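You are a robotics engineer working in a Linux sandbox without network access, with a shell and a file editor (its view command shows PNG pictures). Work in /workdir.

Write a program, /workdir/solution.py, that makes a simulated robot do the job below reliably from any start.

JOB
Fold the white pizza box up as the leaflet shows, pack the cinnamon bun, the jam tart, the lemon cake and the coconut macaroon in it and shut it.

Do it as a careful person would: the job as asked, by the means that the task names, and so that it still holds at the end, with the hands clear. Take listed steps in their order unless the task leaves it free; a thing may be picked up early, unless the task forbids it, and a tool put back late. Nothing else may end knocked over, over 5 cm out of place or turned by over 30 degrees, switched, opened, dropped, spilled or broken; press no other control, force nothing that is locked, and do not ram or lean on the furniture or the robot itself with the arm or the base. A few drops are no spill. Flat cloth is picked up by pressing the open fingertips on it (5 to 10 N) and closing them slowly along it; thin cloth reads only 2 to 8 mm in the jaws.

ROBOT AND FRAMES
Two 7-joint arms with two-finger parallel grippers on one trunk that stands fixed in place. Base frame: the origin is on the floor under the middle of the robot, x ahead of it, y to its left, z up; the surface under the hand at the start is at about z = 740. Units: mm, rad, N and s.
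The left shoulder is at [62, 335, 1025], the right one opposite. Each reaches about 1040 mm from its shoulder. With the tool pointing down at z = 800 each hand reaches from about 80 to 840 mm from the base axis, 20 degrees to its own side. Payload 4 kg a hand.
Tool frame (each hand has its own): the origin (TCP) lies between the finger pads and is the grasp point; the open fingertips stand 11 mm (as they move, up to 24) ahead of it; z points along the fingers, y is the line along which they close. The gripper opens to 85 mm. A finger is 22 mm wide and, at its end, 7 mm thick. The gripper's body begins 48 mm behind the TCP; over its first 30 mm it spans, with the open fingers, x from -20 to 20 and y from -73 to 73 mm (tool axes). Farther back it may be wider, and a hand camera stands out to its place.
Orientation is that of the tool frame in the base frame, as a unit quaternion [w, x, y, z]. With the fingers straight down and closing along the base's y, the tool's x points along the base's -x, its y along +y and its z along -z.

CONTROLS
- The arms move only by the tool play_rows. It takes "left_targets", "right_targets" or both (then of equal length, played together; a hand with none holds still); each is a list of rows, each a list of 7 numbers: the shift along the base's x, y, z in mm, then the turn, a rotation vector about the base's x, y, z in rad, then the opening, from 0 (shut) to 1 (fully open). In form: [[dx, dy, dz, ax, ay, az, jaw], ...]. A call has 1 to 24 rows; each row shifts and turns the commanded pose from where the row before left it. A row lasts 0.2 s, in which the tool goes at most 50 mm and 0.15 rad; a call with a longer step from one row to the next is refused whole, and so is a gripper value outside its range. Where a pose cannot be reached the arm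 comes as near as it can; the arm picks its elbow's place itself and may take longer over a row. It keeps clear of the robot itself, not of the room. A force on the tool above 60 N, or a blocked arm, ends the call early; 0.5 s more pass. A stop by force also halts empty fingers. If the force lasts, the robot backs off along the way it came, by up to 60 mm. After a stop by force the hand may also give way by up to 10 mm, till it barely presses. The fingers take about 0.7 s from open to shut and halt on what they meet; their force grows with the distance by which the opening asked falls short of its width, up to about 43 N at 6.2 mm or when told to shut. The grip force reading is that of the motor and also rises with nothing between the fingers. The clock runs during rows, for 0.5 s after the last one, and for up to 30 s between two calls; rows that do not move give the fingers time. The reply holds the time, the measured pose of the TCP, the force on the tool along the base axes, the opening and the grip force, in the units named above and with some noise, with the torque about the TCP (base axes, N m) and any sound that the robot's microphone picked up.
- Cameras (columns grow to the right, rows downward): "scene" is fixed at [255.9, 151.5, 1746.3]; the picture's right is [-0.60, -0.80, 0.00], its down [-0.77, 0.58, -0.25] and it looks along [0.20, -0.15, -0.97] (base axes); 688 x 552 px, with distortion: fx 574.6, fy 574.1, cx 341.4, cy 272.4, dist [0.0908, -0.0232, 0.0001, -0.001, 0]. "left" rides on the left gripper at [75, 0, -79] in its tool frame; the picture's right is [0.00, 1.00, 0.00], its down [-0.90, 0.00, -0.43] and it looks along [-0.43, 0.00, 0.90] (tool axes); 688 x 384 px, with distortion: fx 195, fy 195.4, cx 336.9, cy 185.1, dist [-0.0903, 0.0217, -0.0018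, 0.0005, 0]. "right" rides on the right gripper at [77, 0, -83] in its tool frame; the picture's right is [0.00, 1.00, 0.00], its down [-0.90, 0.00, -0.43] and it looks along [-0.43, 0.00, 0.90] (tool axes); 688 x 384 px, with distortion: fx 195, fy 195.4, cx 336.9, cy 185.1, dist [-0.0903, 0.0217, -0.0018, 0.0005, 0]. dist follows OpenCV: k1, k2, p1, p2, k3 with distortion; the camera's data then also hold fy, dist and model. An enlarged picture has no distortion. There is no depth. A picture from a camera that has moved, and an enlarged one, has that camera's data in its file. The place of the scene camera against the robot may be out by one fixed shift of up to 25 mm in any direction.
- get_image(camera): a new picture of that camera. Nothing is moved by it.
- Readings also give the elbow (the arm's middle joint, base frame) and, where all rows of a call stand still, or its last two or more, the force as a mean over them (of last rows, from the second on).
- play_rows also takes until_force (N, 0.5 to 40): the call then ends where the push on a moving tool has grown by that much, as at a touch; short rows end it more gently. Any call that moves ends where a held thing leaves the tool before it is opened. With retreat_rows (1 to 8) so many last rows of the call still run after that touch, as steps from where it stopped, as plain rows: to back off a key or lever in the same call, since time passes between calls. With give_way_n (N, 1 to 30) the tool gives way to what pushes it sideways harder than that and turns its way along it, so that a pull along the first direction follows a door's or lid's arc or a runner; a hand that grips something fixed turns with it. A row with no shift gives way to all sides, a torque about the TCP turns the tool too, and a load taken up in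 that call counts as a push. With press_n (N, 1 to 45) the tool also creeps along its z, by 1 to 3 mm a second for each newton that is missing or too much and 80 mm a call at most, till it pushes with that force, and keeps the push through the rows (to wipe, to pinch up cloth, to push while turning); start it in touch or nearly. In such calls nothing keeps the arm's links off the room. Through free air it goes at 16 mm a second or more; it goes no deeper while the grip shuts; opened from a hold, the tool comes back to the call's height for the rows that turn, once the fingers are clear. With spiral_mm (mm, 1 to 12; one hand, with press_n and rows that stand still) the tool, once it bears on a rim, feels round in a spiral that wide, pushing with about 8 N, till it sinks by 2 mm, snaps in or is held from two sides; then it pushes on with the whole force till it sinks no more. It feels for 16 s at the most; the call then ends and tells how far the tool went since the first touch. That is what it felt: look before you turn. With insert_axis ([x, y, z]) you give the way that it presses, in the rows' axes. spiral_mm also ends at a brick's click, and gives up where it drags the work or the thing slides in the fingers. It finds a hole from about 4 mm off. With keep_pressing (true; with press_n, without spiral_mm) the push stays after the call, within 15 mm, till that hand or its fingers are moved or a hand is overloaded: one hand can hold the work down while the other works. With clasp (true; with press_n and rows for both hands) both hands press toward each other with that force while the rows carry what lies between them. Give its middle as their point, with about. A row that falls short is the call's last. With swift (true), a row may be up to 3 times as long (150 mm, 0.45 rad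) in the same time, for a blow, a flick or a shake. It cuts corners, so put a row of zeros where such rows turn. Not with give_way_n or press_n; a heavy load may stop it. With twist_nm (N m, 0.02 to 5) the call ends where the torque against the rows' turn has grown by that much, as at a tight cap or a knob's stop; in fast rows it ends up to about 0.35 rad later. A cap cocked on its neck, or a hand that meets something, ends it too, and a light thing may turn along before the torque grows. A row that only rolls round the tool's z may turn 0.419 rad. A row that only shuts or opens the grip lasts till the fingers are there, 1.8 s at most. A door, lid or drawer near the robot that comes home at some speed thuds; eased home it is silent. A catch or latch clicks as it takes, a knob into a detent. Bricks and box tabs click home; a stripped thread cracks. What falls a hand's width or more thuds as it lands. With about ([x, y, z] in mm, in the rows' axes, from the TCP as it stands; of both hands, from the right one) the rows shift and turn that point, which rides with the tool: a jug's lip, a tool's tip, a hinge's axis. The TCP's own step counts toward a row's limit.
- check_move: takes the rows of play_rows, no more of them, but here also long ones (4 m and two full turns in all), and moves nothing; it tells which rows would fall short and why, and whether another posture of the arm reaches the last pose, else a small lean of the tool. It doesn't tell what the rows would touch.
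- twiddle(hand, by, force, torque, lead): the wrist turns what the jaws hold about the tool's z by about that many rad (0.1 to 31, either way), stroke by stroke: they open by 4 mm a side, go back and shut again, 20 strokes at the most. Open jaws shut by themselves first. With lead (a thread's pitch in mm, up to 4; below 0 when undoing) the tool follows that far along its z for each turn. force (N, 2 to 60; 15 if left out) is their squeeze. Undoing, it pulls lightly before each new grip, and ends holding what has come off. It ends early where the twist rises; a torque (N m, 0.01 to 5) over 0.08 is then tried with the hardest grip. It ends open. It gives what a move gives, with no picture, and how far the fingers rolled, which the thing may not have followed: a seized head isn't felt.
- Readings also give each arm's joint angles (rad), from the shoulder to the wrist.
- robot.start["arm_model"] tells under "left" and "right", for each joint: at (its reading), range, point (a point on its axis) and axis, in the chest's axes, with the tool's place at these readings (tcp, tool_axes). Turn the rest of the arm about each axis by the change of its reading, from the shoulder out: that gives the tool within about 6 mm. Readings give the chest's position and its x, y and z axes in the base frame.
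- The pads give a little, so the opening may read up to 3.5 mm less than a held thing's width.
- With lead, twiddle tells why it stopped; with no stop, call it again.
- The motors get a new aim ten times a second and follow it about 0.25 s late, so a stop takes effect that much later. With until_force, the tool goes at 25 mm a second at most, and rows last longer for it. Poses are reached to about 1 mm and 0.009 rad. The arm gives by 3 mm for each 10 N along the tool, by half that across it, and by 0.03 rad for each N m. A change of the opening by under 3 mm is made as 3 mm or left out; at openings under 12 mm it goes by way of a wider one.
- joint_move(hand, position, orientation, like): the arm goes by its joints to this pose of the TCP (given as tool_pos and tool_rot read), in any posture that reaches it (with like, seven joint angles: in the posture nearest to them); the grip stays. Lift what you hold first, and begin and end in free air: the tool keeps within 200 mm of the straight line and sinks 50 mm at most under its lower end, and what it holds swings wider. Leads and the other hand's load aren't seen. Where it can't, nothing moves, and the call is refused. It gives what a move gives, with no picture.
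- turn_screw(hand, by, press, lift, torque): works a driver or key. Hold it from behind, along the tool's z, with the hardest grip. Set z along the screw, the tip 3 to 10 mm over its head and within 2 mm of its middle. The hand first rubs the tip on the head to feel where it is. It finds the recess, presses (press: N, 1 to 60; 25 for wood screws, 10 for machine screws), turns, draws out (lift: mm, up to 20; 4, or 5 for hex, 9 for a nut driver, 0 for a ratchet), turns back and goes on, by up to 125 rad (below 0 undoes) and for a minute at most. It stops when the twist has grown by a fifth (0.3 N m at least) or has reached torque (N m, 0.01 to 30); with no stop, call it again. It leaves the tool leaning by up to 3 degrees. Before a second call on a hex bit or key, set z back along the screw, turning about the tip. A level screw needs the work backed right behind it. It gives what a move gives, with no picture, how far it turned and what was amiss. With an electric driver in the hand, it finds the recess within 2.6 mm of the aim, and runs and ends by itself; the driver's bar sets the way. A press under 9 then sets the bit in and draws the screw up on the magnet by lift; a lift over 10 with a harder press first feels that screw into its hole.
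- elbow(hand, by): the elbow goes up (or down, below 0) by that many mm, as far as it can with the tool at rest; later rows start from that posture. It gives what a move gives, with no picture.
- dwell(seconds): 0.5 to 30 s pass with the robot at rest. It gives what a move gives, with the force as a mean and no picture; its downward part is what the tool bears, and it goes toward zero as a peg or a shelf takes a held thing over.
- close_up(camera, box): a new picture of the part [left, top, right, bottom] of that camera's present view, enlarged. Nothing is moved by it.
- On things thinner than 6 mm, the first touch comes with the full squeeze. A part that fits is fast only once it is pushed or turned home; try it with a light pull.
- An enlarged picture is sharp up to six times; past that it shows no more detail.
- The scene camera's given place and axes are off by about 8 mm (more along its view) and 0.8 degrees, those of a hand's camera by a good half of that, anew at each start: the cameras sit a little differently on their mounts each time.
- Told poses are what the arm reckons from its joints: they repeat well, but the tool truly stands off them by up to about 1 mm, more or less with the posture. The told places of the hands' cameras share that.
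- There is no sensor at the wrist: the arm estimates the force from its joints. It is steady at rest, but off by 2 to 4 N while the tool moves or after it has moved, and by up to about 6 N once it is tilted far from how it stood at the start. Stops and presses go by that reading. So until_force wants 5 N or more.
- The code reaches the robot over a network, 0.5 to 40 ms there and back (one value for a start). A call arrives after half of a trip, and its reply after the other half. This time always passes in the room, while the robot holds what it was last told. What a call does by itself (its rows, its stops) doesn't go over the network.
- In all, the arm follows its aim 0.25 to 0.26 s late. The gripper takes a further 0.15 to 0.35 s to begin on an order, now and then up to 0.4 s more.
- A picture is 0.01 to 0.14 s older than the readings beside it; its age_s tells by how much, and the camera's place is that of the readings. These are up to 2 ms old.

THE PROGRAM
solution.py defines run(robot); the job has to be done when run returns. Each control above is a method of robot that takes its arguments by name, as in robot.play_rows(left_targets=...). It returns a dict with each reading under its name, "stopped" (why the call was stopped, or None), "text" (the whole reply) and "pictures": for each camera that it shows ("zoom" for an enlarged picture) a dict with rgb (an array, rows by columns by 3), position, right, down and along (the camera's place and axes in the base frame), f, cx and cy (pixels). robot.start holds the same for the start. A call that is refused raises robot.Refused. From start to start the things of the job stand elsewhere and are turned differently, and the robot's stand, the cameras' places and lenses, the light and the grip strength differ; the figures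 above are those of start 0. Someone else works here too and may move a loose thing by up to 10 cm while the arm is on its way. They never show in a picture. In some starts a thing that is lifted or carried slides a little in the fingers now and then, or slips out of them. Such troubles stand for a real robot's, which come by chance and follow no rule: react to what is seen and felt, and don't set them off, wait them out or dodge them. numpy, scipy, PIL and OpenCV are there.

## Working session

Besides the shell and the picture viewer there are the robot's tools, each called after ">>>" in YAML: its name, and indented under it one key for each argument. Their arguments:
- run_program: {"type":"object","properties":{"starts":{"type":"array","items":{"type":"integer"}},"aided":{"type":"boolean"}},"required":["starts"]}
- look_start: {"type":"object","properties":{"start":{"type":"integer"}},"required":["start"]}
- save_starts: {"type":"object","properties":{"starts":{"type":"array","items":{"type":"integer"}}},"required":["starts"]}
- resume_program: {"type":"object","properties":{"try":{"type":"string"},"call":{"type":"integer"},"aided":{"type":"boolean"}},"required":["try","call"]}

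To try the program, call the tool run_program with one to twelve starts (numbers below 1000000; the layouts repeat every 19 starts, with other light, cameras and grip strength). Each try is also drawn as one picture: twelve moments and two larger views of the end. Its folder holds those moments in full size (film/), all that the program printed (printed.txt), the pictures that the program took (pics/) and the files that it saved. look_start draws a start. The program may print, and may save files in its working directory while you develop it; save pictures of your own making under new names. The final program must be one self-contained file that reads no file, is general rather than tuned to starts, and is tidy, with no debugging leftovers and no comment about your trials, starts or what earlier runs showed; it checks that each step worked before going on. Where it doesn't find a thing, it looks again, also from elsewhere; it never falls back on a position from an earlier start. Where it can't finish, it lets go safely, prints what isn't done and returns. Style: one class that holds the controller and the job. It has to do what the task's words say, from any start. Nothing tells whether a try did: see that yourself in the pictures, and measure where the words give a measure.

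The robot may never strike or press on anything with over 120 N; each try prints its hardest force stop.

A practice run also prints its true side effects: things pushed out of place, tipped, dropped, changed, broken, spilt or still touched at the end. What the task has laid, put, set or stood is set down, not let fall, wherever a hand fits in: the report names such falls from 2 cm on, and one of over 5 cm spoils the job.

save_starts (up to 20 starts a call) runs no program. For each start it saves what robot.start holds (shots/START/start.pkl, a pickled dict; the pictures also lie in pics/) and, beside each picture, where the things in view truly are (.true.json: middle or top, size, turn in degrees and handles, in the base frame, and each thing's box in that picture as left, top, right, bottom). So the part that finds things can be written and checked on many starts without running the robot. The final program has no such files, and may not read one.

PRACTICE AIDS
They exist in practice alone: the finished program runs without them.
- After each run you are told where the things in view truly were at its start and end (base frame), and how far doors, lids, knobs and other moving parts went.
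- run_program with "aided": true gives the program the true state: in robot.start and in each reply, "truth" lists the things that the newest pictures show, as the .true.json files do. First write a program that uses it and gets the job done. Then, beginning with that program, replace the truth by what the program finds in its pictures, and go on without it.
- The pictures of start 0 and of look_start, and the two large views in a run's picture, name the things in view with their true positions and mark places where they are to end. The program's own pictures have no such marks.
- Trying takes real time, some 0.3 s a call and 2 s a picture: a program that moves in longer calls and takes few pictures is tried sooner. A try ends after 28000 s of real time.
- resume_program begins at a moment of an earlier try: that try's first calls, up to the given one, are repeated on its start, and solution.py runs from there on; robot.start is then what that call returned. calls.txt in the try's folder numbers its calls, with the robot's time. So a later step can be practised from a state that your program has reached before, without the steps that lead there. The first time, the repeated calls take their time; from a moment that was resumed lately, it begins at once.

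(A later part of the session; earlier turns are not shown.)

```bash
cd /workdir; ls; wc -l src/* dev/*; cat src/p0_head.py src/p1_model.py
```

```text
dev
pics
runs
shots
solution.py
src
start0
   116 src/p0_head.py
    41 src/p1_model.py
   145 src/p2_arm.py
   193 src/p3_eye.py
    33 src/p4_look.py
   177 src/p5_fold.py
   321 src/p6_job.py
    77 dev/aid.py
    43 dev/common.py
     2 dev/e1.py
    11 dev/fitc.py
    23 dev/geo.py
     9 dev/lg.py
    96 dev/lib.py
     2 dev/mk.sh
    36 dev/mock.py
     1 dev/mockx.py
    71 dev/ops.py
   117 dev/ops2.py
    12 dev/r1.py
    11 dev/r2.py
    20 dev/rec.py
    16 dev/show.py
  1026 dev/sol.py
    19 dev/t1.py
    14 dev/t2.py
  2632 total
"""Fold a flat pizza box, pack four pastries in it and shut it.

Lengths are in mm, angles in degrees and forces in N. Most places are given in the box frame:
its origin is on the table under the middle of the box's floor, y points to the lid, z up and
x to the robot's side. It is left-handed where the lid lies to the robot's left.
"""
import re
from collections import namedtuple

import cv2
import numpy as np
from scipy import ndimage
from scipy.spatial.transform import Rotation

TABLE = 740.0
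CARD = 3.0
UP = np.array([0.0, 0.0, 1.0])
SHOULDER = {'left': np.array([62.0, 335.0, 1025.0]), 'right': np.array([62.0, -335.0, 1025.0])}
WRIST = 310.0
REACH = (265.0, 700.0)
NEAR, BACK, FAR, FRONT = 0, 90, 180, -90
CHART_LOW, CHART_HIGH, CHART_PITCH = (100, -900), (1000, 800), 4
PASTRIES = {'cinnamon bun': 51, 'jam tart': 50, 'lemon cake': 48, 'coconut macaroon': 47}

Pose = namedtuple('Pose', 'place axes opening')
Panel = namedtuple('Panel', 'parent hinge way length outline')


class JobFailed(Exception):
    pass


def both_halves(half):
    return half + [(-x, y) for x, y in reversed(half)]


def blank():
    """The panels of the flat blank: each hangs on its parent and points from its hinge along way."""
    panels = {
        'floor': Panel(None, None, None, None, both_halves([(76.5, -81.7), (76.5, 81.6)])),
        'front': Panel('floor', (0, -81.7), FRONT, 49.1, both_halves([(78, -130.8), (78, -81.7)])),
        'top': Panel('front', (0, -130.8), FRONT, 6.6, both_halves([(73.7, -137.4), (73.7, -130.8)])),
        'inner': Panel('top', (0, -137.4), FRONT, 46.9, both_halves(
            [(25, -184.3), (26.5, -187.4), (57.5, -187.4), (59, -184.3), (70.8, -184.3), (73.5, -137.4)])),
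        'back': Panel('floor', (0, 81.6), BACK, 49.0, both_halves([(76.5, 81.6), (76.5, 130.6)])),
        'lid': Panel('back', (0, 130.6), BACK, 152.8, both_halves([(72.1, 130.6), (72.1, 283.4)])),
        'flap': Panel('lid', (0, 283.4), BACK, 41.6, both_halves([(67.3, 283.4), (55.7, 325)]))}
    for side, way in ((1, NEAR), (-1, FAR)):
        def mirrored(outline):
            return [(side * x, y) for x, y in outline][::side]
        panels['side', side] = Panel('floor', (side * 76.5, 0), way, 49.3, mirrored(
            [(76.5, -78.2), (125.8, -78.2), (125.8, 78.2), (76.5, 78.2)]))
        panels['front ear', side] = Panel(('side', side), (side * 102, -78.2), FRONT, 60.0, mirrored(
            [(80, -138.2), (113.7, -138.2), (123.7, -118.5), (123.7, -78.2), (80, -78.2)]))
        panels['back ear', side] = Panel(('side', side), (side * 102, 78.2), BACK, 56.1, mirrored(
            [(80, 78.2), (123.8, 78.2), (123.8, 114.9), (113.7, 134.3), (80, 134.3)]))
        panels['wing', side] = Panel('lid', (side * 72.1, 207), way, 41.5, mirrored(
            [(72.1, 137), (81, 138.5), (89, 144), (97, 152), (106, 166), (113.6, 182), (113.6, 261),
             (72.1, 277.3)]))
    return panels


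PANELS = blank()


def unit(azimuth):
    return np.array([np.cos(np.radians(azimuth)), np.sin(np.radians(azimuth)), 0.0])


def azimuth_of(vector):
    return np.degrees(np.arctan2(vector[1], vector[0]))


def wrapped(angle):
    return (angle + 180) % 360 - 180


def turn(vector):
    """The rotation matrix of a rotation vector in degrees."""
    return cv2.Rodrigues(np.radians(np.asarray(vector, float)))[0]


def down(camera, lean=0.0, toward=0.0):
    """Tool axes with the fingers down, the camera at one azimuth and the wrist leaned toward another."""
    return turn(lean * unit(toward + 90)) @ np.column_stack([unit(camera), unit(camera - 90), -UP])


def lookout(hand, ahead=0.0, outward=0.0):
    """A pose high over the hand's own half of the table."""
    side = np.sign(SHOULDER[hand][1])
    return Pose(np.array([430 + ahead, 280 * side, TABLE + 290]), down(outward * side), 0.0)


def tip_length(opening):
    """How far the fingertips stand ahead of the TCP."""
    return np.sqrt(57.5 ** 2 - (opening / 2 - 5.7) ** 2) - 33.0


def slope(way, angle):
    """Direction and outer normal of a panel that pointed along way and is raised by angle."""
    c, s, _ = unit(angle)
    return unit(way) * c + UP * s, unit(way) * s - UP * c


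def folded(angles):
    """For each panel the rotation and shift that take it from the flat blank to its folded place."""
    places = {'floor': (np.eye(3), np.zeros(3))}
    for name, panel in PANELS.items():
        if panel.parent:
            rotation, shift = places[panel.parent]
            own = turn(angles[name] * unit(panel.way - 90))
            hinge = np.array([*panel.hinge, CARD / 2])
            places[name] = rotation @ own, shift + rotation @ (hinge - own @ hinge)
    return places


def inside(outline, points):
    """Which of the plane's points lie in the polygon."""
    x, y = points[..., 0], points[..., 1]
    odd = np.zeros(x.shape, bool)
    for (x0, y0), (x1, y1) in zip(outline, outline[1:] + outline[:1]):
        if y0 != y1:
            odd ^= ((y0 > y) != (y1 > y)) & (x < x0 + (y - y0) * (x1 - x0) / (y1 - y0))
    return odd


def cut_edges():
    """Spots along the blank's cut edges: the number of their panel, their place and their outward direction."""
    spots = []
    for number, panel in enumerate(PANELS.values()):
        corners = np.array(panel.outline, float)
        for start, end in zip(corners, np.roll(corners, -1, 0)):
            count = int(np.linalg.norm(end - start) / 4)
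            out = unit(azimuth_of(end - start) - 90)
            for part in (np.arange(count) + 0.5) / max(count, 1):
                place = np.append(start + (end - start) * part, CARD / 2)
                if not any(inside(other.outline, place + 4.5 * out) for other in PANELS.values()):
                    spots.append((number, place, out))
    return [np.array(column) for column in zip(*spots)]


EDGE_PANEL, EDGE_PLACE, EDGE_OUT = cut_edges()


def sample(image, pixels):
    """The image's values at pixel places (column, row), blended between pixels."""
    flat = np.ascontiguousarray(pixels, np.float32).reshape(len(pixels), -1, 2)
    values = cv2.remap(image, flat, None, cv2.INTER_LINEAR, borderMode=cv2.BORDER_REPLICATE)
    return values.reshape(pixels.shape[:-1] + image.shape[2:])


def level_grid(low, high, pitch, height):
    """Points of the base frame on a level plane, indexed by x and y."""
    x, y = np.meshgrid(np.arange(low[0], high[0], pitch), np.arange(low[1], high[1], pitch), indexing='ij')
    return np.stack([x, y, np.full(x.shape, TABLE + height)], -1)
```

```bash
cd /workdir; cat src/p2_arm.py src/p3_eye.py
```

```text
class BoxPacker:
    """The controller and the job."""

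    def __init__(self, robot):
        self.robot = robot
        self.state = robot.start
        self.aim = {hand: self.measured(hand) for hand in SHOULDER}
        self.mount = {hand: np.zeros(6) for hand in SHOULDER}
        self.fore, self.aft = 'left', 'right'
        self.box = None
        self.angles = {name: 0.0 for name, panel in PANELS.items() if panel.parent}
        self.holder = None
        self.clicks = 0

    # ---------------------------------------------------------------- arms

    @property
    def origin(self):
        return np.array([*self.box[:2], TABLE])

    @property
    def mirror(self):
        return np.array([1 if self.fore == 'left' else -1, 1, 1])

    @property
    def axes(self):
        return turn(self.box[2] * UP) * self.mirror

    def call(self, control, **arguments):
        reply = getattr(self.robot, control)(**arguments)
        if 'left_tool_pos' in reply:
            self.state = reply
        self.clicks += sum(line.count('click') for line in reply['text'].split('\n') if 'heard' in line)
        return reply

    def wait(self, seconds):
        self.call('dwell', seconds=seconds)

    def measured(self, hand):
        axes = Rotation.from_quat(np.roll(self.state[hand + '_tool_rot'], -1)).as_matrix()
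        opening = float(np.clip(self.state[hand + '_opening'], 0, 85))
        return Pose(np.array(self.state[hand + '_tool_pos']), axes, opening)

    def tip(self, hand):
        """The point between the fingertips, in the box frame."""
        place, axes, opening = self.measured(hand)
        return self.axes.T @ (place + axes[:, 2] * tip_length(opening) - self.origin)

    def push(self, hand):
        """The force that the hand exerts, in box axes."""
        return -self.axes.T @ self.state[hand + '_force']

    def give(self, hand, place, push):
        """How far the springy arm has to be aimed past a place to exert a push there."""
        force = self.axes @ push
        out = unit(azimuth_of(place - SHOULDER[hand]))
        return force * [0.8, 0.8, 0.62] + 0.22 * (force[2] * out + (force @ out) * UP)

    def reachable(self, hand, point, axes):
        """The tool axes, twisted and leaned about the fingertips as far as the arm needs to get there."""
        heading = azimuth_of(point - SHOULDER[hand])
        twist = wrapped(azimuth_of(axes[:, 0]) - heading)
        axes = turn((twist - np.clip(twist, -158, 158)) * axes[:, 2]) @ axes
        for _ in range(80):
            span = np.linalg.norm(point - axes[:, 2] * (WRIST + 20) - SHOULDER[hand])
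            if REACH[0] <= span <= REACH[1]:
                break
            axes = turn(0.5 * np.sign(REACH[0] - span) * unit(heading + 90)) @ axes
        return axes

    def pose(self, hand, point, axes, opening=0.0, pad=(0, 0, 0), push=(0, 0, 0)):
        """The pose that puts the fingertips, or the spot pad beside them, on a point of the box frame."""
        point = self.origin + self.axes @ point
        axes = self.reachable(hand, point, self.axes @ axes)
        place = point - axes @ (pad + tip_length(opening) * UP) + self.give(hand, point, push)
        return Pose(place, axes * [1, self.mirror[0], 1], opening)

    def rows(self, hand, poses, step, swing):
        """Rows that lead through the poses, each with the pose at which it ends."""
        rows, last = [], self.aim[hand]
        for pose in poses:
            shift = pose.place - last.place
            spin = Rotation.from_matrix(pose.axes @ last.axes.T).as_rotvec(degrees=True)
            count = max(1, int(np.ceil(max(np.linalg.norm(shift) / step, np.linalg.norm(spin) / swing))))
            row = [*(shift / count).tolist(), *np.radians(spin / count).tolist(), float(pose.opening / 85)]
            for part in np.arange(1, count + 1) / count:
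                rows.append((row, Pose(last.place + shift * part, turn(spin * part) @ last.axes, pose.opening)))
            last = pose
        return rows

    def play(self, paths, step=40.0, swing=8.0, **options):
        """Moves the hands along their paths together. Tells whether they went all the way."""
        rows = {hand: self.rows(hand, poses, step, swing) for hand, poses in paths.items()}
        count = max(map(len, rows.values()))
        for own in rows.values():
            row, pose = own[-1]
            own += [([0.0] * 6 + row[6:], pose)] * (count - len(own))
        for first in range(0, count, 24):
            part = {hand: own[first:first + 24] for hand, own in rows.items()}
            targets = {hand + '_targets': [row for row, _ in own] for hand, own in part.items()}
            reply = self.call('play_rows', **targets, **options)
            cut_short = reply['stopped'] or 'out of reach' in reply['text']
            for hand, own in part.items():
                pose = own[-1][1]
                self.aim[hand] = self.measured(hand)._replace(opening=pose.opening) if cut_short else pose
            if 'left the tool' in str(reply['stopped']) and not self.carrying:
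                done = first + int(re.search(r'row (\d+)', reply['text']).group(1))
                rest = {hand: [pose for _, pose in own[done:]] for hand, own in rows.items()}
                return done >= count or self.play(rest, 1.2 * step, swing + 0.1, **options)
            if cut_short:
                return False
        return True

    carrying = False

    def move(self, hand, *poses, **options):
        return self.play({hand: poses}, **options)

    def grip(self, hand, opening):
        self.move(hand, *[self.aim[hand]._replace(opening=opening)] * 3)

    def risen(self, hand, height):
        """The present pose with the fingertips at least so high over the table."""
        place, axes, opening = self.aim[hand]
        return Pose(np.array([*place[:2], max(place[2], TABLE + tip_length(0) + height)]), axes, opening)

    def swing_to(self, hand, pose):
        """Goes to a pose by the joints, into the posture with the elbow up and the wrist unwound."""
        sign = 1 if hand == 'right' else -1
        heading = azimuth_of(pose.place - SHOULDER[hand])
        twist = wrapped(azimuth_of(pose.axes[:, 0]) - heading)
        like = [sign * np.radians(heading), 0.6, 0.0, 1.4, 0.0, 1.1, sign * np.radians(twist)]
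        self.call('joint_move', hand=hand, position=pose.place.tolist(), like=[float(q) for q in like],
                  orientation=np.roll(Rotation.from_matrix(pose.axes).as_quat(), 1).tolist())
        self.aim[hand] = pose._replace(opening=self.aim[hand].opening)

    def trim(self, pushes):
        """Corrects the hands' aims so that they exert the given pushes."""
        paths = {}
        for hand, push in pushes.items():
            place = self.measured(hand).place
            lead = self.aim[hand].place + self.give(hand, place, push - self.push(hand)) - place
            paths[hand] = [self.aim[hand]._replace(place=place + lead * min(1, 32 / np.linalg.norm(lead)))]
        self.play(paths, step=5)

    # ---------------------------------------------------------------- cameras

    def picture(self, hand):
        return self.view_of(hand, self.call('get_image', camera=hand)['pictures'][hand],
                            {each: self.measured(each) for each in SHOULDER})

    @staticmethod
    def view_of(hand, picture, tools):
        """A picture with what is needed to measure in it; balls stand for the hands that hide things."""
        balls = []
        for each, (place, axes, opening) in tools.items():
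            half, tip = opening / 2, tip_length(opening)
            finger = ((half + 4, 6, 14), (half + 8, 26, 16), (half + 17, 49, 20), (half / 2 + 12, 70, 24),
                      (half / 2 + 38, 70, 22), (52, 89, 20))
            own = [(0, side * y, tip - back, radius) for y, back, radius in finger for side in (1, -1)]
            if each != hand:
                own += [(0, 0, z, 54) for z in range(-90, -340, -40)] + [(80, 0, -100, 32)]
            balls += [(place + axes @ ball[:3], ball[3]) for ball in own]
        rgb = picture['rgb'].astype(np.float32)
        return dict(picture, hand=hand, balls=balls, rgb=rgb, red=cv2.GaussianBlur(rgb[..., 0], (0, 0), 0.7),
                    frame=np.column_stack([picture[axis] for axis in ('right', 'down', 'along')]))

    def camera(self, view):
        """Place and axes of a view's camera, corrected for how it sits on its mount."""
        mount = self.mount[view['hand']]
        return view['position'] + view['frame'] @ mount[:3], view['frame'] @ turn(mount[3:])

    def project(self, view, points):
        place, frame = self.camera(view)
        seen = (points - place) @ frame
        depth = np.maximum(seen[..., 2], 0.3 * np.linalg.norm(seen, axis=-1))
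        x, y = seen[..., 0] / depth, seen[..., 1] / depth
        k1, k2, p1, p2, k3 = view['dist']
        r2 = x * x + y * y
        scale = 1 + r2 * (k1 + r2 * (k2 + r2 * k3))
        return np.stack([view['cx'] + view['f'] * (x * scale + 2 * p1 * x * y + p2 * (r2 + 2 * x * x)),
                         view['cy'] + view['fy'] * (y * scale + 2 * p2 * x * y + p1 * (r2 + 2 * y * y))], -1)

    def in_sight(self, view, points):
        """Which points lie in the picture and are hidden by neither hand."""
        place, frame = self.camera(view)
        pixels = self.project(view, points)
        distance = np.linalg.norm(points - place, axis=-1)
        ray = (points - place) / distance[..., None]
        shown = (ray @ frame[:, 2] > 0.35) & (pixels > 4).all(-1)
        shown &= (pixels < np.array(view['red'].shape[::-1]) - 5).all(-1)
        for middle, radius in view['balls']:
            along = ray @ (middle - place)
            shown &= (along < 0) | (along > distance) | (np.sum((middle - place) ** 2) - along ** 2 > radius ** 2)
        return shown

    def panel_places(self):
        """Rotations and shifts that take the panels from the flat blank to the base frame."""
        rotations, shifts = map(np.array, zip(*folded(self.angles).values()))
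        return self.axes @ rotations, self.origin + shifts @ self.axes.T

    def edges(self, view):
        """The cut edges' spots on the face turned to the camera, their outward directions and the faces' normals."""
        rotations, shifts = (part[EDGE_PANEL] for part in self.panel_places())
        points = np.einsum('nij,nj->ni', rotations, EDGE_PLACE) + shifts
        normals = rotations[:, :, 2]
        normals = normals * np.sign(np.sum(normals * (view['position'] - points), -1, keepdims=True))
        return points + normals * CARD / 2, np.einsum('nij,nj->ni', rotations, EDGE_OUT), normals

    def edges_shown(self, view):
        """The edge spots that a view should show: their numbers, pixels and outward directions in the picture."""
        points, outs, normals = self.edges(view)
        eye = self.camera(view)[0]
        shown = self.in_sight(view, points)
        for number, (panel, rotation, shift) in enumerate(zip(PANELS.values(), *self.panel_places())):
            start = (points - shift) @ rotation - UP * CARD / 2
            end = (eye - shift) @ rotation - UP * CARD / 2
            part = start[:, 2] / (start[:, 2] - end[2] + 1e-9)
            crossing = inside(panel.outline, start + (end - start) * part[:, None])
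            shown &= ~(crossing & (part > 0) & (part < 1) & (EDGE_PANEL != number))
        pixels = self.project(view, points)
        across = (self.project(view, points + np.cross(normals, outs)) - pixels)[:, ::-1] * [1, -1]
        across /= np.linalg.norm(across, axis=1, keepdims=True) + 1e-9
        breadth = np.sum((pixels - self.project(view, points - 30 * outs)) * across, 1)
        numbers = np.flatnonzero(shown & (abs(breadth) > 3))
        return numbers, pixels[numbers], (across * np.sign(breadth)[:, None])[numbers]

    @staticmethod
    def steps(view, pixels, across, span):
        """Offsets across each edge, and by what share of its brightness the picture darkens at each."""
        offsets = np.arange(-span - 1, span + 1.1, 0.5)
        line = pixels[:, None] + offsets[:, None] * across[:, None]
        along = across[:, None, ::-1] * [1, -1]
        profile = sum(sample(view['red'], line + aside * along) for aside in (-1.5, 0, 1.5)) / 3
        light = ndimage.maximum_filter1d(profile, 15, axis=1)[:, 2:-2]
        return offsets[2:-2], (profile[:, :-4] - profile[:, 4:]) / (light + 20)

    def match(self, view, span):
        """Looks for each shown edge spot within span pixels: numbers, pixels found, directions and weights."""
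        numbers, pixels, across = self.edges_shown(view)
        if not len(numbers):
            return numbers, pixels, across, np.zeros(0)
        offsets, fall = self.steps(view, pixels, across, span)
        best = np.argmax(fall * (1 - 0.4 * (offsets / span) ** 2), 1).clip(1, len(offsets) - 2)
        around = (best[:, None] + np.arange(-3, 4)).clip(0, len(offsets) - 1)
        peak = np.take_along_axis(fall, around, 1)
        share = np.maximum(peak - 0.6 * peak.max(1, keepdims=True), 1e-9)
        offset = np.sum(share * offsets[around], 1) / share.sum(1)
        weight = np.clip(peak[:, 3] / 0.06 - 1, 0, 1) * (abs(offset) < span - 0.6)
        return numbers, pixels + offset[:, None] * across, across, weight

    def fit(self, views, creases=(), mounts=False, spans=(10, 6, 4, 3)):
        """Fits the box's place, the named creases and maybe the camera mounts to the edges in the views.

        Returns for each view the share of the edges that it should show and that lie where they should.
        """
        hands = list(SHOULDER) if mounts else []
        first = np.concatenate([self.box, [self.angles[name] for name in creases], *[self.mount[h] for h in hands]])
        leeway = np.array([10, 10, 4] + [10] * len(creases) + ([4] * 3 + [0.6] * 3) * len(hands))

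        def take(values):
            self.box = values[:3].copy()
            self.angles.update(zip(creases, values[3:]))
            self.mount.update(zip(hands, values[3 + len(creases):].reshape(-1, 6).copy()))

        def misses(values):
            take(values)
            return [np.sum((self.project(view, self.edges(view)[0][numbers]) - found) * across, 1)
                    for view, (numbers, found, across, _) in zip(views, matches)]

        values = first.copy()
        for span in spans:
            matches = [self.match(view, span) for view in views]
            weight = np.concatenate([match[3] for match in matches])
            miss = np.concatenate(misses(values))
            slopes = np.column_stack([(np.concatenate(misses(values + nudge)) - miss) / 0.05
                                      for nudge in 0.05 * np.eye(len(values))])
            change = np.zeros(len(values))
            for width in np.geomspace(span, 0.7, 8):
                trust = weight / (1 + ((miss + slopes @ change) / width) ** 2) ** 2
                change = np.linalg.solve((slopes.T * trust) @ slopes + np.diag(leeway ** -2.0),
                                         (first - values) / leeway ** 2 - (slopes.T * trust) @ miss)
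            values = values + change
            take(values)
        return [np.sum((abs(miss) < 1.5) * match[3]) / max(len(miss), 30)
                for miss, match in zip(misses(values), matches)]

    def search(self, views, low, high, yaws):
        """Sets the box where, between two corners of the table, the views show the most of its level edges."""
        rotations, shifts = (np.array(part)[EDGE_PANEL] for part in zip(*folded(self.angles).values()))
        points = (np.einsum('nij,nj->ni', rotations, EDGE_PLACE) + shifts) * self.mirror
        outs = np.einsum('nij,nj->ni', rotations, EDGE_OUT) * self.mirror
        flat = np.flatnonzero(points[:, 2] < 6)[::2]
        grid = level_grid(np.subtract(low, 340), np.add(high, 340), 2, CARD)
        field, count = 0, 0
        for view in views:
            shown = self.in_sight(view, grid[::2, ::2])
            shade = cv2.GaussianBlur(np.log(sample(view['red'], self.project(view, grid)) + 20), (0, 0), 1)
            rise = np.stack(np.gradient(shade), -1)
            size = np.linalg.norm(rise, axis=-1, keepdims=True) + 1e-9
            rise = cv2.GaussianBlur(rise / size * np.clip(size / 0.04 - 0.6, 0, 1), (0, 0), 1.5)
            field, count = field + rise[::2, ::2] * shown[..., None], count + shown[..., None]
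        field = np.moveaxis(field / np.maximum(count, 1), -1, 0).astype(np.float32).copy()
        rows, columns = (np.subtract(high, low) // 4).astype(int)
        best = -np.inf
        for yaw in yaws:
            rotation = turn(yaw * UP)
            score = np.zeros((rows, columns), np.float32)
            cells = np.round((points[flat] @ rotation.T + 340) / 4).astype(int)
            for (i, j, _), (x, y, _) in zip(cells, (outs[flat] @ rotation.T).tolist()):
                score -= x * field[0, i:i + rows, j:j + columns] + y * field[1, i:i + rows, j:j + columns]
            if score.max() > best:
                best = score.max()
                self.box = np.array([*(low + 4.0 * np.array(np.unravel_index(score.argmax(), score.shape))), yaw])
        return best / len(flat)

    def chart(self, views):
        """Maps how far each spot of the table is from its edge and from all things but the box."""
        grid = level_grid(CHART_LOW, CHART_HIGH, CHART_PITCH, 0)
        covered = np.any([inside(panel.outline, (grid - self.origin) @ self.axes) for panel in PANELS.values()], 0)
        bare = np.zeros(covered.shape, bool)
        for view in views:
            ray = view['position'] - grid
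            shown = self.in_sight(view, grid) & (ray[..., 2] > 0.45 * np.linalg.norm(ray, axis=-1))
            card = shown & ndimage.binary_erosion(covered, iterations=3)
            if card.sum() > 100:
                colour = np.log(sample(cv2.GaussianBlur(view['rgb'], (0, 0), 1.2), self.project(view, grid)) + 5)
                red, green, blue = np.moveaxis(colour - np.median(colour[card], 0), -1, 0)
                bare |= shown & (2 * green - red - blue > 0.09) & (green - red > 0.01) & (green > -1.2)
        bare = ndimage.binary_closing(ndimage.binary_opening(bare, iterations=2), iterations=2)
        labels = ndimage.label(bare)[0]
        around = ndimage.binary_dilation(covered, iterations=4)
        bare = np.isin(labels, np.flatnonzero(np.bincount(labels[around & bare]) > 40))
        table = np.zeros(bare.shape, np.uint8)
        cv2.fillConvexPoly(table, cv2.convexHull(np.argwhere(bare)[:, ::-1].astype(np.int32)), 1)
        free = ndimage.binary_closing(bare | covered, iterations=3) & (table > 0)
        self.room = CHART_PITCH * (ndimage.distance_transform_edt(free) - ndimage.distance_transform_edt(~free))
```

```bash
cd /workdir; cat src/p4_look.py src/p5_fold.py
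```

```text
    def survey(self):
        """Finds the blank, calibrates both hand cameras on it and maps the free table."""
        for hand in SHOULDER:
            self.swing_to(hand, lookout(hand))
        self.play({hand: [lookout(hand)] * 3 for hand in SHOULDER})
        for ahead in (0, 70, -70):
            wide = []
            for outward in (0, 70):
                self.play({hand: [lookout(hand, ahead, outward)] for hand in SHOULDER})
                wide += [self.picture(hand) for hand in SHOULDER]
            if self.search(wide, (250, -450), (730, 350), np.arange(0, 360, 2.5)) < 0.2:
                continue
            self.fore, self.aft = ('left', 'right') if abs(wrapped(self.box[2])) > 90 else ('right', 'left')
            tours = {self.aft: (((0, 30, 150), BACK), ((0, 120, 120), FAR), ((0, 250, 170), 135)),
                     self.fore: (((0, -20, 150), FRONT), ((0, -70, 120), FAR), ((0, -180, 170), -135))}
            close = []
            for hand, tour in tours.items():
                for point, camera in tour:
                    self.move(hand, *[self.pose(hand, point, down(camera))] * 2)
                    close.append(self.picture(hand))
            shares = self.fit(close, mounts=True, spans=(14, 10, 6, 4, 3, 3))
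            self.log(f'survey {np.round(shares, 2).tolist()}', [])
            if min(shares) > 0.55:
                self.chart(wide + close)
                return
            self.mount = {hand: np.zeros(6) for hand in SHOULDER}
        raise JobFailed('the flat box is not to be seen')

    def inspect(self, hand, y, camera, *creases):
        """Looks at the box from above its middle line."""
        self.move(hand, self.risen(hand, 90), self.pose(hand, (0, y, 130), down(camera)))
        self.look(hand, *creases)

    # ---------------------------------------------------------------- handling the card

    def retire(self, *hands):
        """Takes hands up and away to their own sides."""
        self.play({hand: [self.risen(hand, 150), lookout(hand)._replace(opening=self.aim[hand].opening)]
                   for hand in hands})

    def hold(self, hand, y):
        """Pins the card to the table with shut fingers, at y on the box's middle line."""
        if self.holder == hand and np.linalg.norm(self.tip(hand)[:2] - (0, y)) < 10:
            return
        self.let_go()
        way = FRONT if hand == self.fore else BACK
        axes = down(way, 24, way)
        self.move(hand, self.risen(hand, 90), self.pose(hand, (0, y, 110), axes))
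        self.look(hand)
        self.move(hand, self.pose(hand, (0, y, 85), axes), self.pose(hand, (0, y, 14), axes), step=25)
        self.holder = hand
        self.move(hand, self.pose(hand, (0, y, 6.5), axes, push=-28 * UP), step=6)
        self.trim({hand: -28 * UP})
        self.log('hold', [hand])

    def let_go(self):
        """Lifts the hand that pins the card."""
        if self.holder:
            hand, self.holder = self.holder, None
            here = self.aim[hand]._replace(place=self.measured(hand).place)
            self.move(hand, *[here._replace(place=here.place + z * UP) for z in (0, 5, 15, 100)], step=25)

    def lift_edge(self, hand, name, y, top):
        """Raises a flat panel by pushing on its cut edge and dragging that up. Returns the angle reached."""
        panel = PANELS[name]
        out = unit(panel.way)
        sideways = panel.way in (NEAR, FAR)
        hinge = np.array([panel.hinge[0], y if sideways else panel.hinge[1], 0])
        axes = down(BACK if sideways else FAR)
        pad = np.array([0, -5.5 * np.sign(axes[:, 1] @ out), 0])
        force = 16.0

        def at(radius, height, push=(0, 0, 0)):
            return self.pose(hand, hinge + radius * out + height * UP, axes, pad=pad, push=push)

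        self.move(hand, self.risen(hand, 80), at(panel.length + 7, 80), at(panel.length + 7, 8))
        self.move(hand, at(panel.length + 7, 0, -4 * UP), at(panel.length, 0, -4 * UP),
                  at(panel.length, 0, -4 * UP - 0.6 * force * out), step=4)
        for _ in range(2):
            self.trim({hand: -force * out - 3 * UP, self.holder: force / 2 * out - 33 * UP})
        self.log('push')
        reached, trace = 0.0, ''
        for _ in range(16):
            contact = self.tip(hand) + axes @ pad - hinge
            angle = azimuth_of((contact @ out, contact[2]))
            along, under = slope(panel.way, angle)
            pressure = -self.push(hand) @ along
            trace += f' |{angle:.0f} r{contact @ along:.0f} N{pressure:.0f} T{-self.push(hand) @ under:.0f}'
            if pressure < 0.3 * force:
                break
            reached = angle
            if angle > top:
                break
            step = self.give(hand, self.aim[hand].place, 0.7 * (pressure - force) * along)
            step -= self.axes @ under * (3.5 if angle < 14 else 6)
            self.move(hand, self.aim[hand]._replace(place=self.aim[hand].place + step), step=3.1)
        self.say(trace)
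        pinned = self.aim[self.holder]
        eased = self.measured(self.holder).place + self.give(self.holder, pinned.place, -28 * UP)
        self.play({hand: [at(contact @ out, contact[2]), at(panel.length + 14, contact[2])],
                   self.holder: [pinned._replace(place=eased)]}, step=15)
        return reached

    def bend(self, hand, name, y, top):
        """Pushes a lifted side panel over to the angle top and keeps it there till the crease has set."""
        panel = PANELS[name]
        out, hinge = unit(panel.way), np.array([panel.hinge[0], y, CARD / 2])
        axes = down(BACK, 26, BACK)
        corners = np.array([(x, side * y, -z) for x in (-8, 8) for side in (1, -1)
                            for y, z in ((5.5, 0), (11, 6.5), (12.5, 11))]) @ axes.T

        def at(angle, force):
            along, under = slope(panel.way, angle)
            if angle < 95:
                point = hinge + panel.length * along + CARD / 2 * under + 12.5 * out
                return self.pose(hand, (*point[:2], max(point[2] - 15, 4)), axes, push=-force * out)
            corner = corners[np.argmin(corners @ under)] * [1, 0, 1]
            return self.pose(hand, hinge + (panel.length - 8) * along + CARD / 2 * under - corner, axes,
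                             push=-force * under)

        beside = hinge + (panel.length + 19) * out
        self.move(hand, self.pose(hand, (*beside[:2], self.tip(hand)[2]), axes), self.pose(hand, beside + 4 * UP, axes))
        self.move(hand, *[at(angle, 5) for angle in (15, 30, 45, 60, 75, 90, *np.linspace(105, top, 5))], step=15)
        self.log('bent', [hand])
        self.wait(5)
        self.move(hand, *[at(angle, 0) for angle in np.linspace(top, 0.6 * top - 15, 5)], step=20)
        self.move(hand, self.risen(hand, 80))

    def turn_ear(self, hand, name, top):
        """Sweeps a shut hand round an ear's upright hinge till the ear is turned in by top."""
        panel = PANELS[name]
        side, end = name[1], unit(panel.way)[1]
        hinge = np.array([side * 77, panel.hinge[1], 8])
        axes = down(panel.way)

        def at(angle, rise=0):
            c, s, _ = unit(angle)
            along, behind = np.array([-side * s, end * c, 0]), np.array([side * c, end * s, 0])
            finger = max(11 * abs(s) + 5.5 * abs(c), 7 * abs(s) + 22 * abs(c))
            return self.pose(hand, hinge + 40 * along + (CARD / 2 + finger) * behind + rise * UP, axes)

        start = self.angles[name] - 22
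        self.move(hand, self.risen(hand, 75), at(start, 70), at(start, 10))
        self.move(hand, *map(at, np.linspace(start, top, 13)), step=20)
        self.log('ear', [hand])
        self.wait(5)
        self.move(hand, *map(at, np.linspace(top, 75, 7)), at(75, 70), step=25)

    def end_pose(self, hand, name, chain, lean, opening=0.0):
        """The grip on the panel at one end of the blank, with the wall that carries it raised by chain."""
        panel = PANELS[name]
        root = np.array([0, np.sign(panel.hinge[1]) * 81.6, CARD / 2])
        radius = abs(panel.hinge[1]) - 81.6 + min(chain / 10, 1)
        point = root + radius * slope(panel.way, chain)[0] + 16 * slope(panel.way, 90 - lean)[0]
        return self.pose(hand, point, down(FAR, lean, panel.way), opening)

    def scoop(self, hand, name):
        """Slips one finger under the lifted panel at an end of the blank and pinches that panel."""
        panel = PANELS[name]
        out, hinge = unit(panel.way), np.array([*panel.hinge, 0])
        axes = down(FAR, 30, panel.way)

        def at(radius, height, opening):
            pad = (0, np.sign(axes[:, 1] @ out) * opening / 2, 0)
            return self.pose(hand, hinge + radius * out + height * UP, axes, opening, pad)

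        start = panel.length + 12
        self.move(hand, at(start, max(self.tip(hand)[2], 45), 0), *[at(start, 45, 36)] * 3, at(start, 6, 36), step=25)
        self.move(hand, at(panel.length - 14, 7, 36), at(20, 10, 36), at(16, 12, 28), at(13, 13, 20), at(11, 14, 12),
                  *[self.end_pose(hand, name, 0, 30)] * 4, step=9)
        self.log('scoop', [hand])
        return 1.0 < self.state[hand + '_opening'] < 6.0

    def best_place(self, stages):
        """The place for the box where weighted stages of work have room and are in easy reach."""
        square = 180 * round(self.box[2] / 180)
        places = np.stack(np.meshgrid(self.box[0] + np.arange(-200, 201, 10), self.box[1] + np.arange(-300, 301, 10),
                                      square + np.arange(-30, 31, 3.0)), -1).reshape(-1, 3)
        places = np.vstack([self.box, places])

        def spots(at, x, y):
            return at[:, 0] + 1j * at[:, 1] + complex(self.mirror[0] * x, y) * np.exp(1j * np.radians(at[:, 2]))

        def lack(at, x, y, need):
            cell = (spots(at, x, y) - complex(*CHART_LOW)) / CHART_PITCH
            return np.maximum(need - ndimage.map_coordinates(self.room, [cell.real, cell.imag], order=1), 0) ** 2

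        cost = 0.004 * np.sum((places - self.box) ** 2, 1) + 3 * (places[:, 2] - square) ** 2
        middle = [(x, y) for x in (-76, 0, 76) for y in range(-80, 290, 60)]
        for x, y in middle + both_halves([(114, 182), (114, 261), (56, 325)]):
            cost += 4 * lack(places, x, y, 15) + lack((places + self.box) / 2, x, y, 0)
        for weight, spaces, reaches in stages:
            cost += 8 * weight * sum(lack(places, *space) for space in spaces)
            for hand, x, y in reaches:
                span = abs(spots(places, x, y) - complex(*SHOULDER[hand][:2]))
                cost += weight * (0.05 * (span - span.clip(340, 600)) ** 2 + (span - span.clip(285, 685)) ** 2)
        return places[np.argmin(cost) if cost[0] - cost.min() > 150 else 0]

    def slide_box(self, hand, target):
        """Slides the box, which the hand has by a wall, to another place."""
        grip, start, origin = self.aim[hand], self.box, self.origin
        path = []
        for part in np.linspace(0, 1, 7)[1:]:
            x, y, yaw = part * (target - start)
            rotation = turn(yaw * UP)
            path.append(Pose(origin + (x, y, 0) + rotation @ (grip.place - origin), rotation @ grip.axes, grip.opening))
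        self.move(hand, *path, step=15, swing=3)
        self.box = target
        self.log(f'slid {start} {target}', [hand])
```

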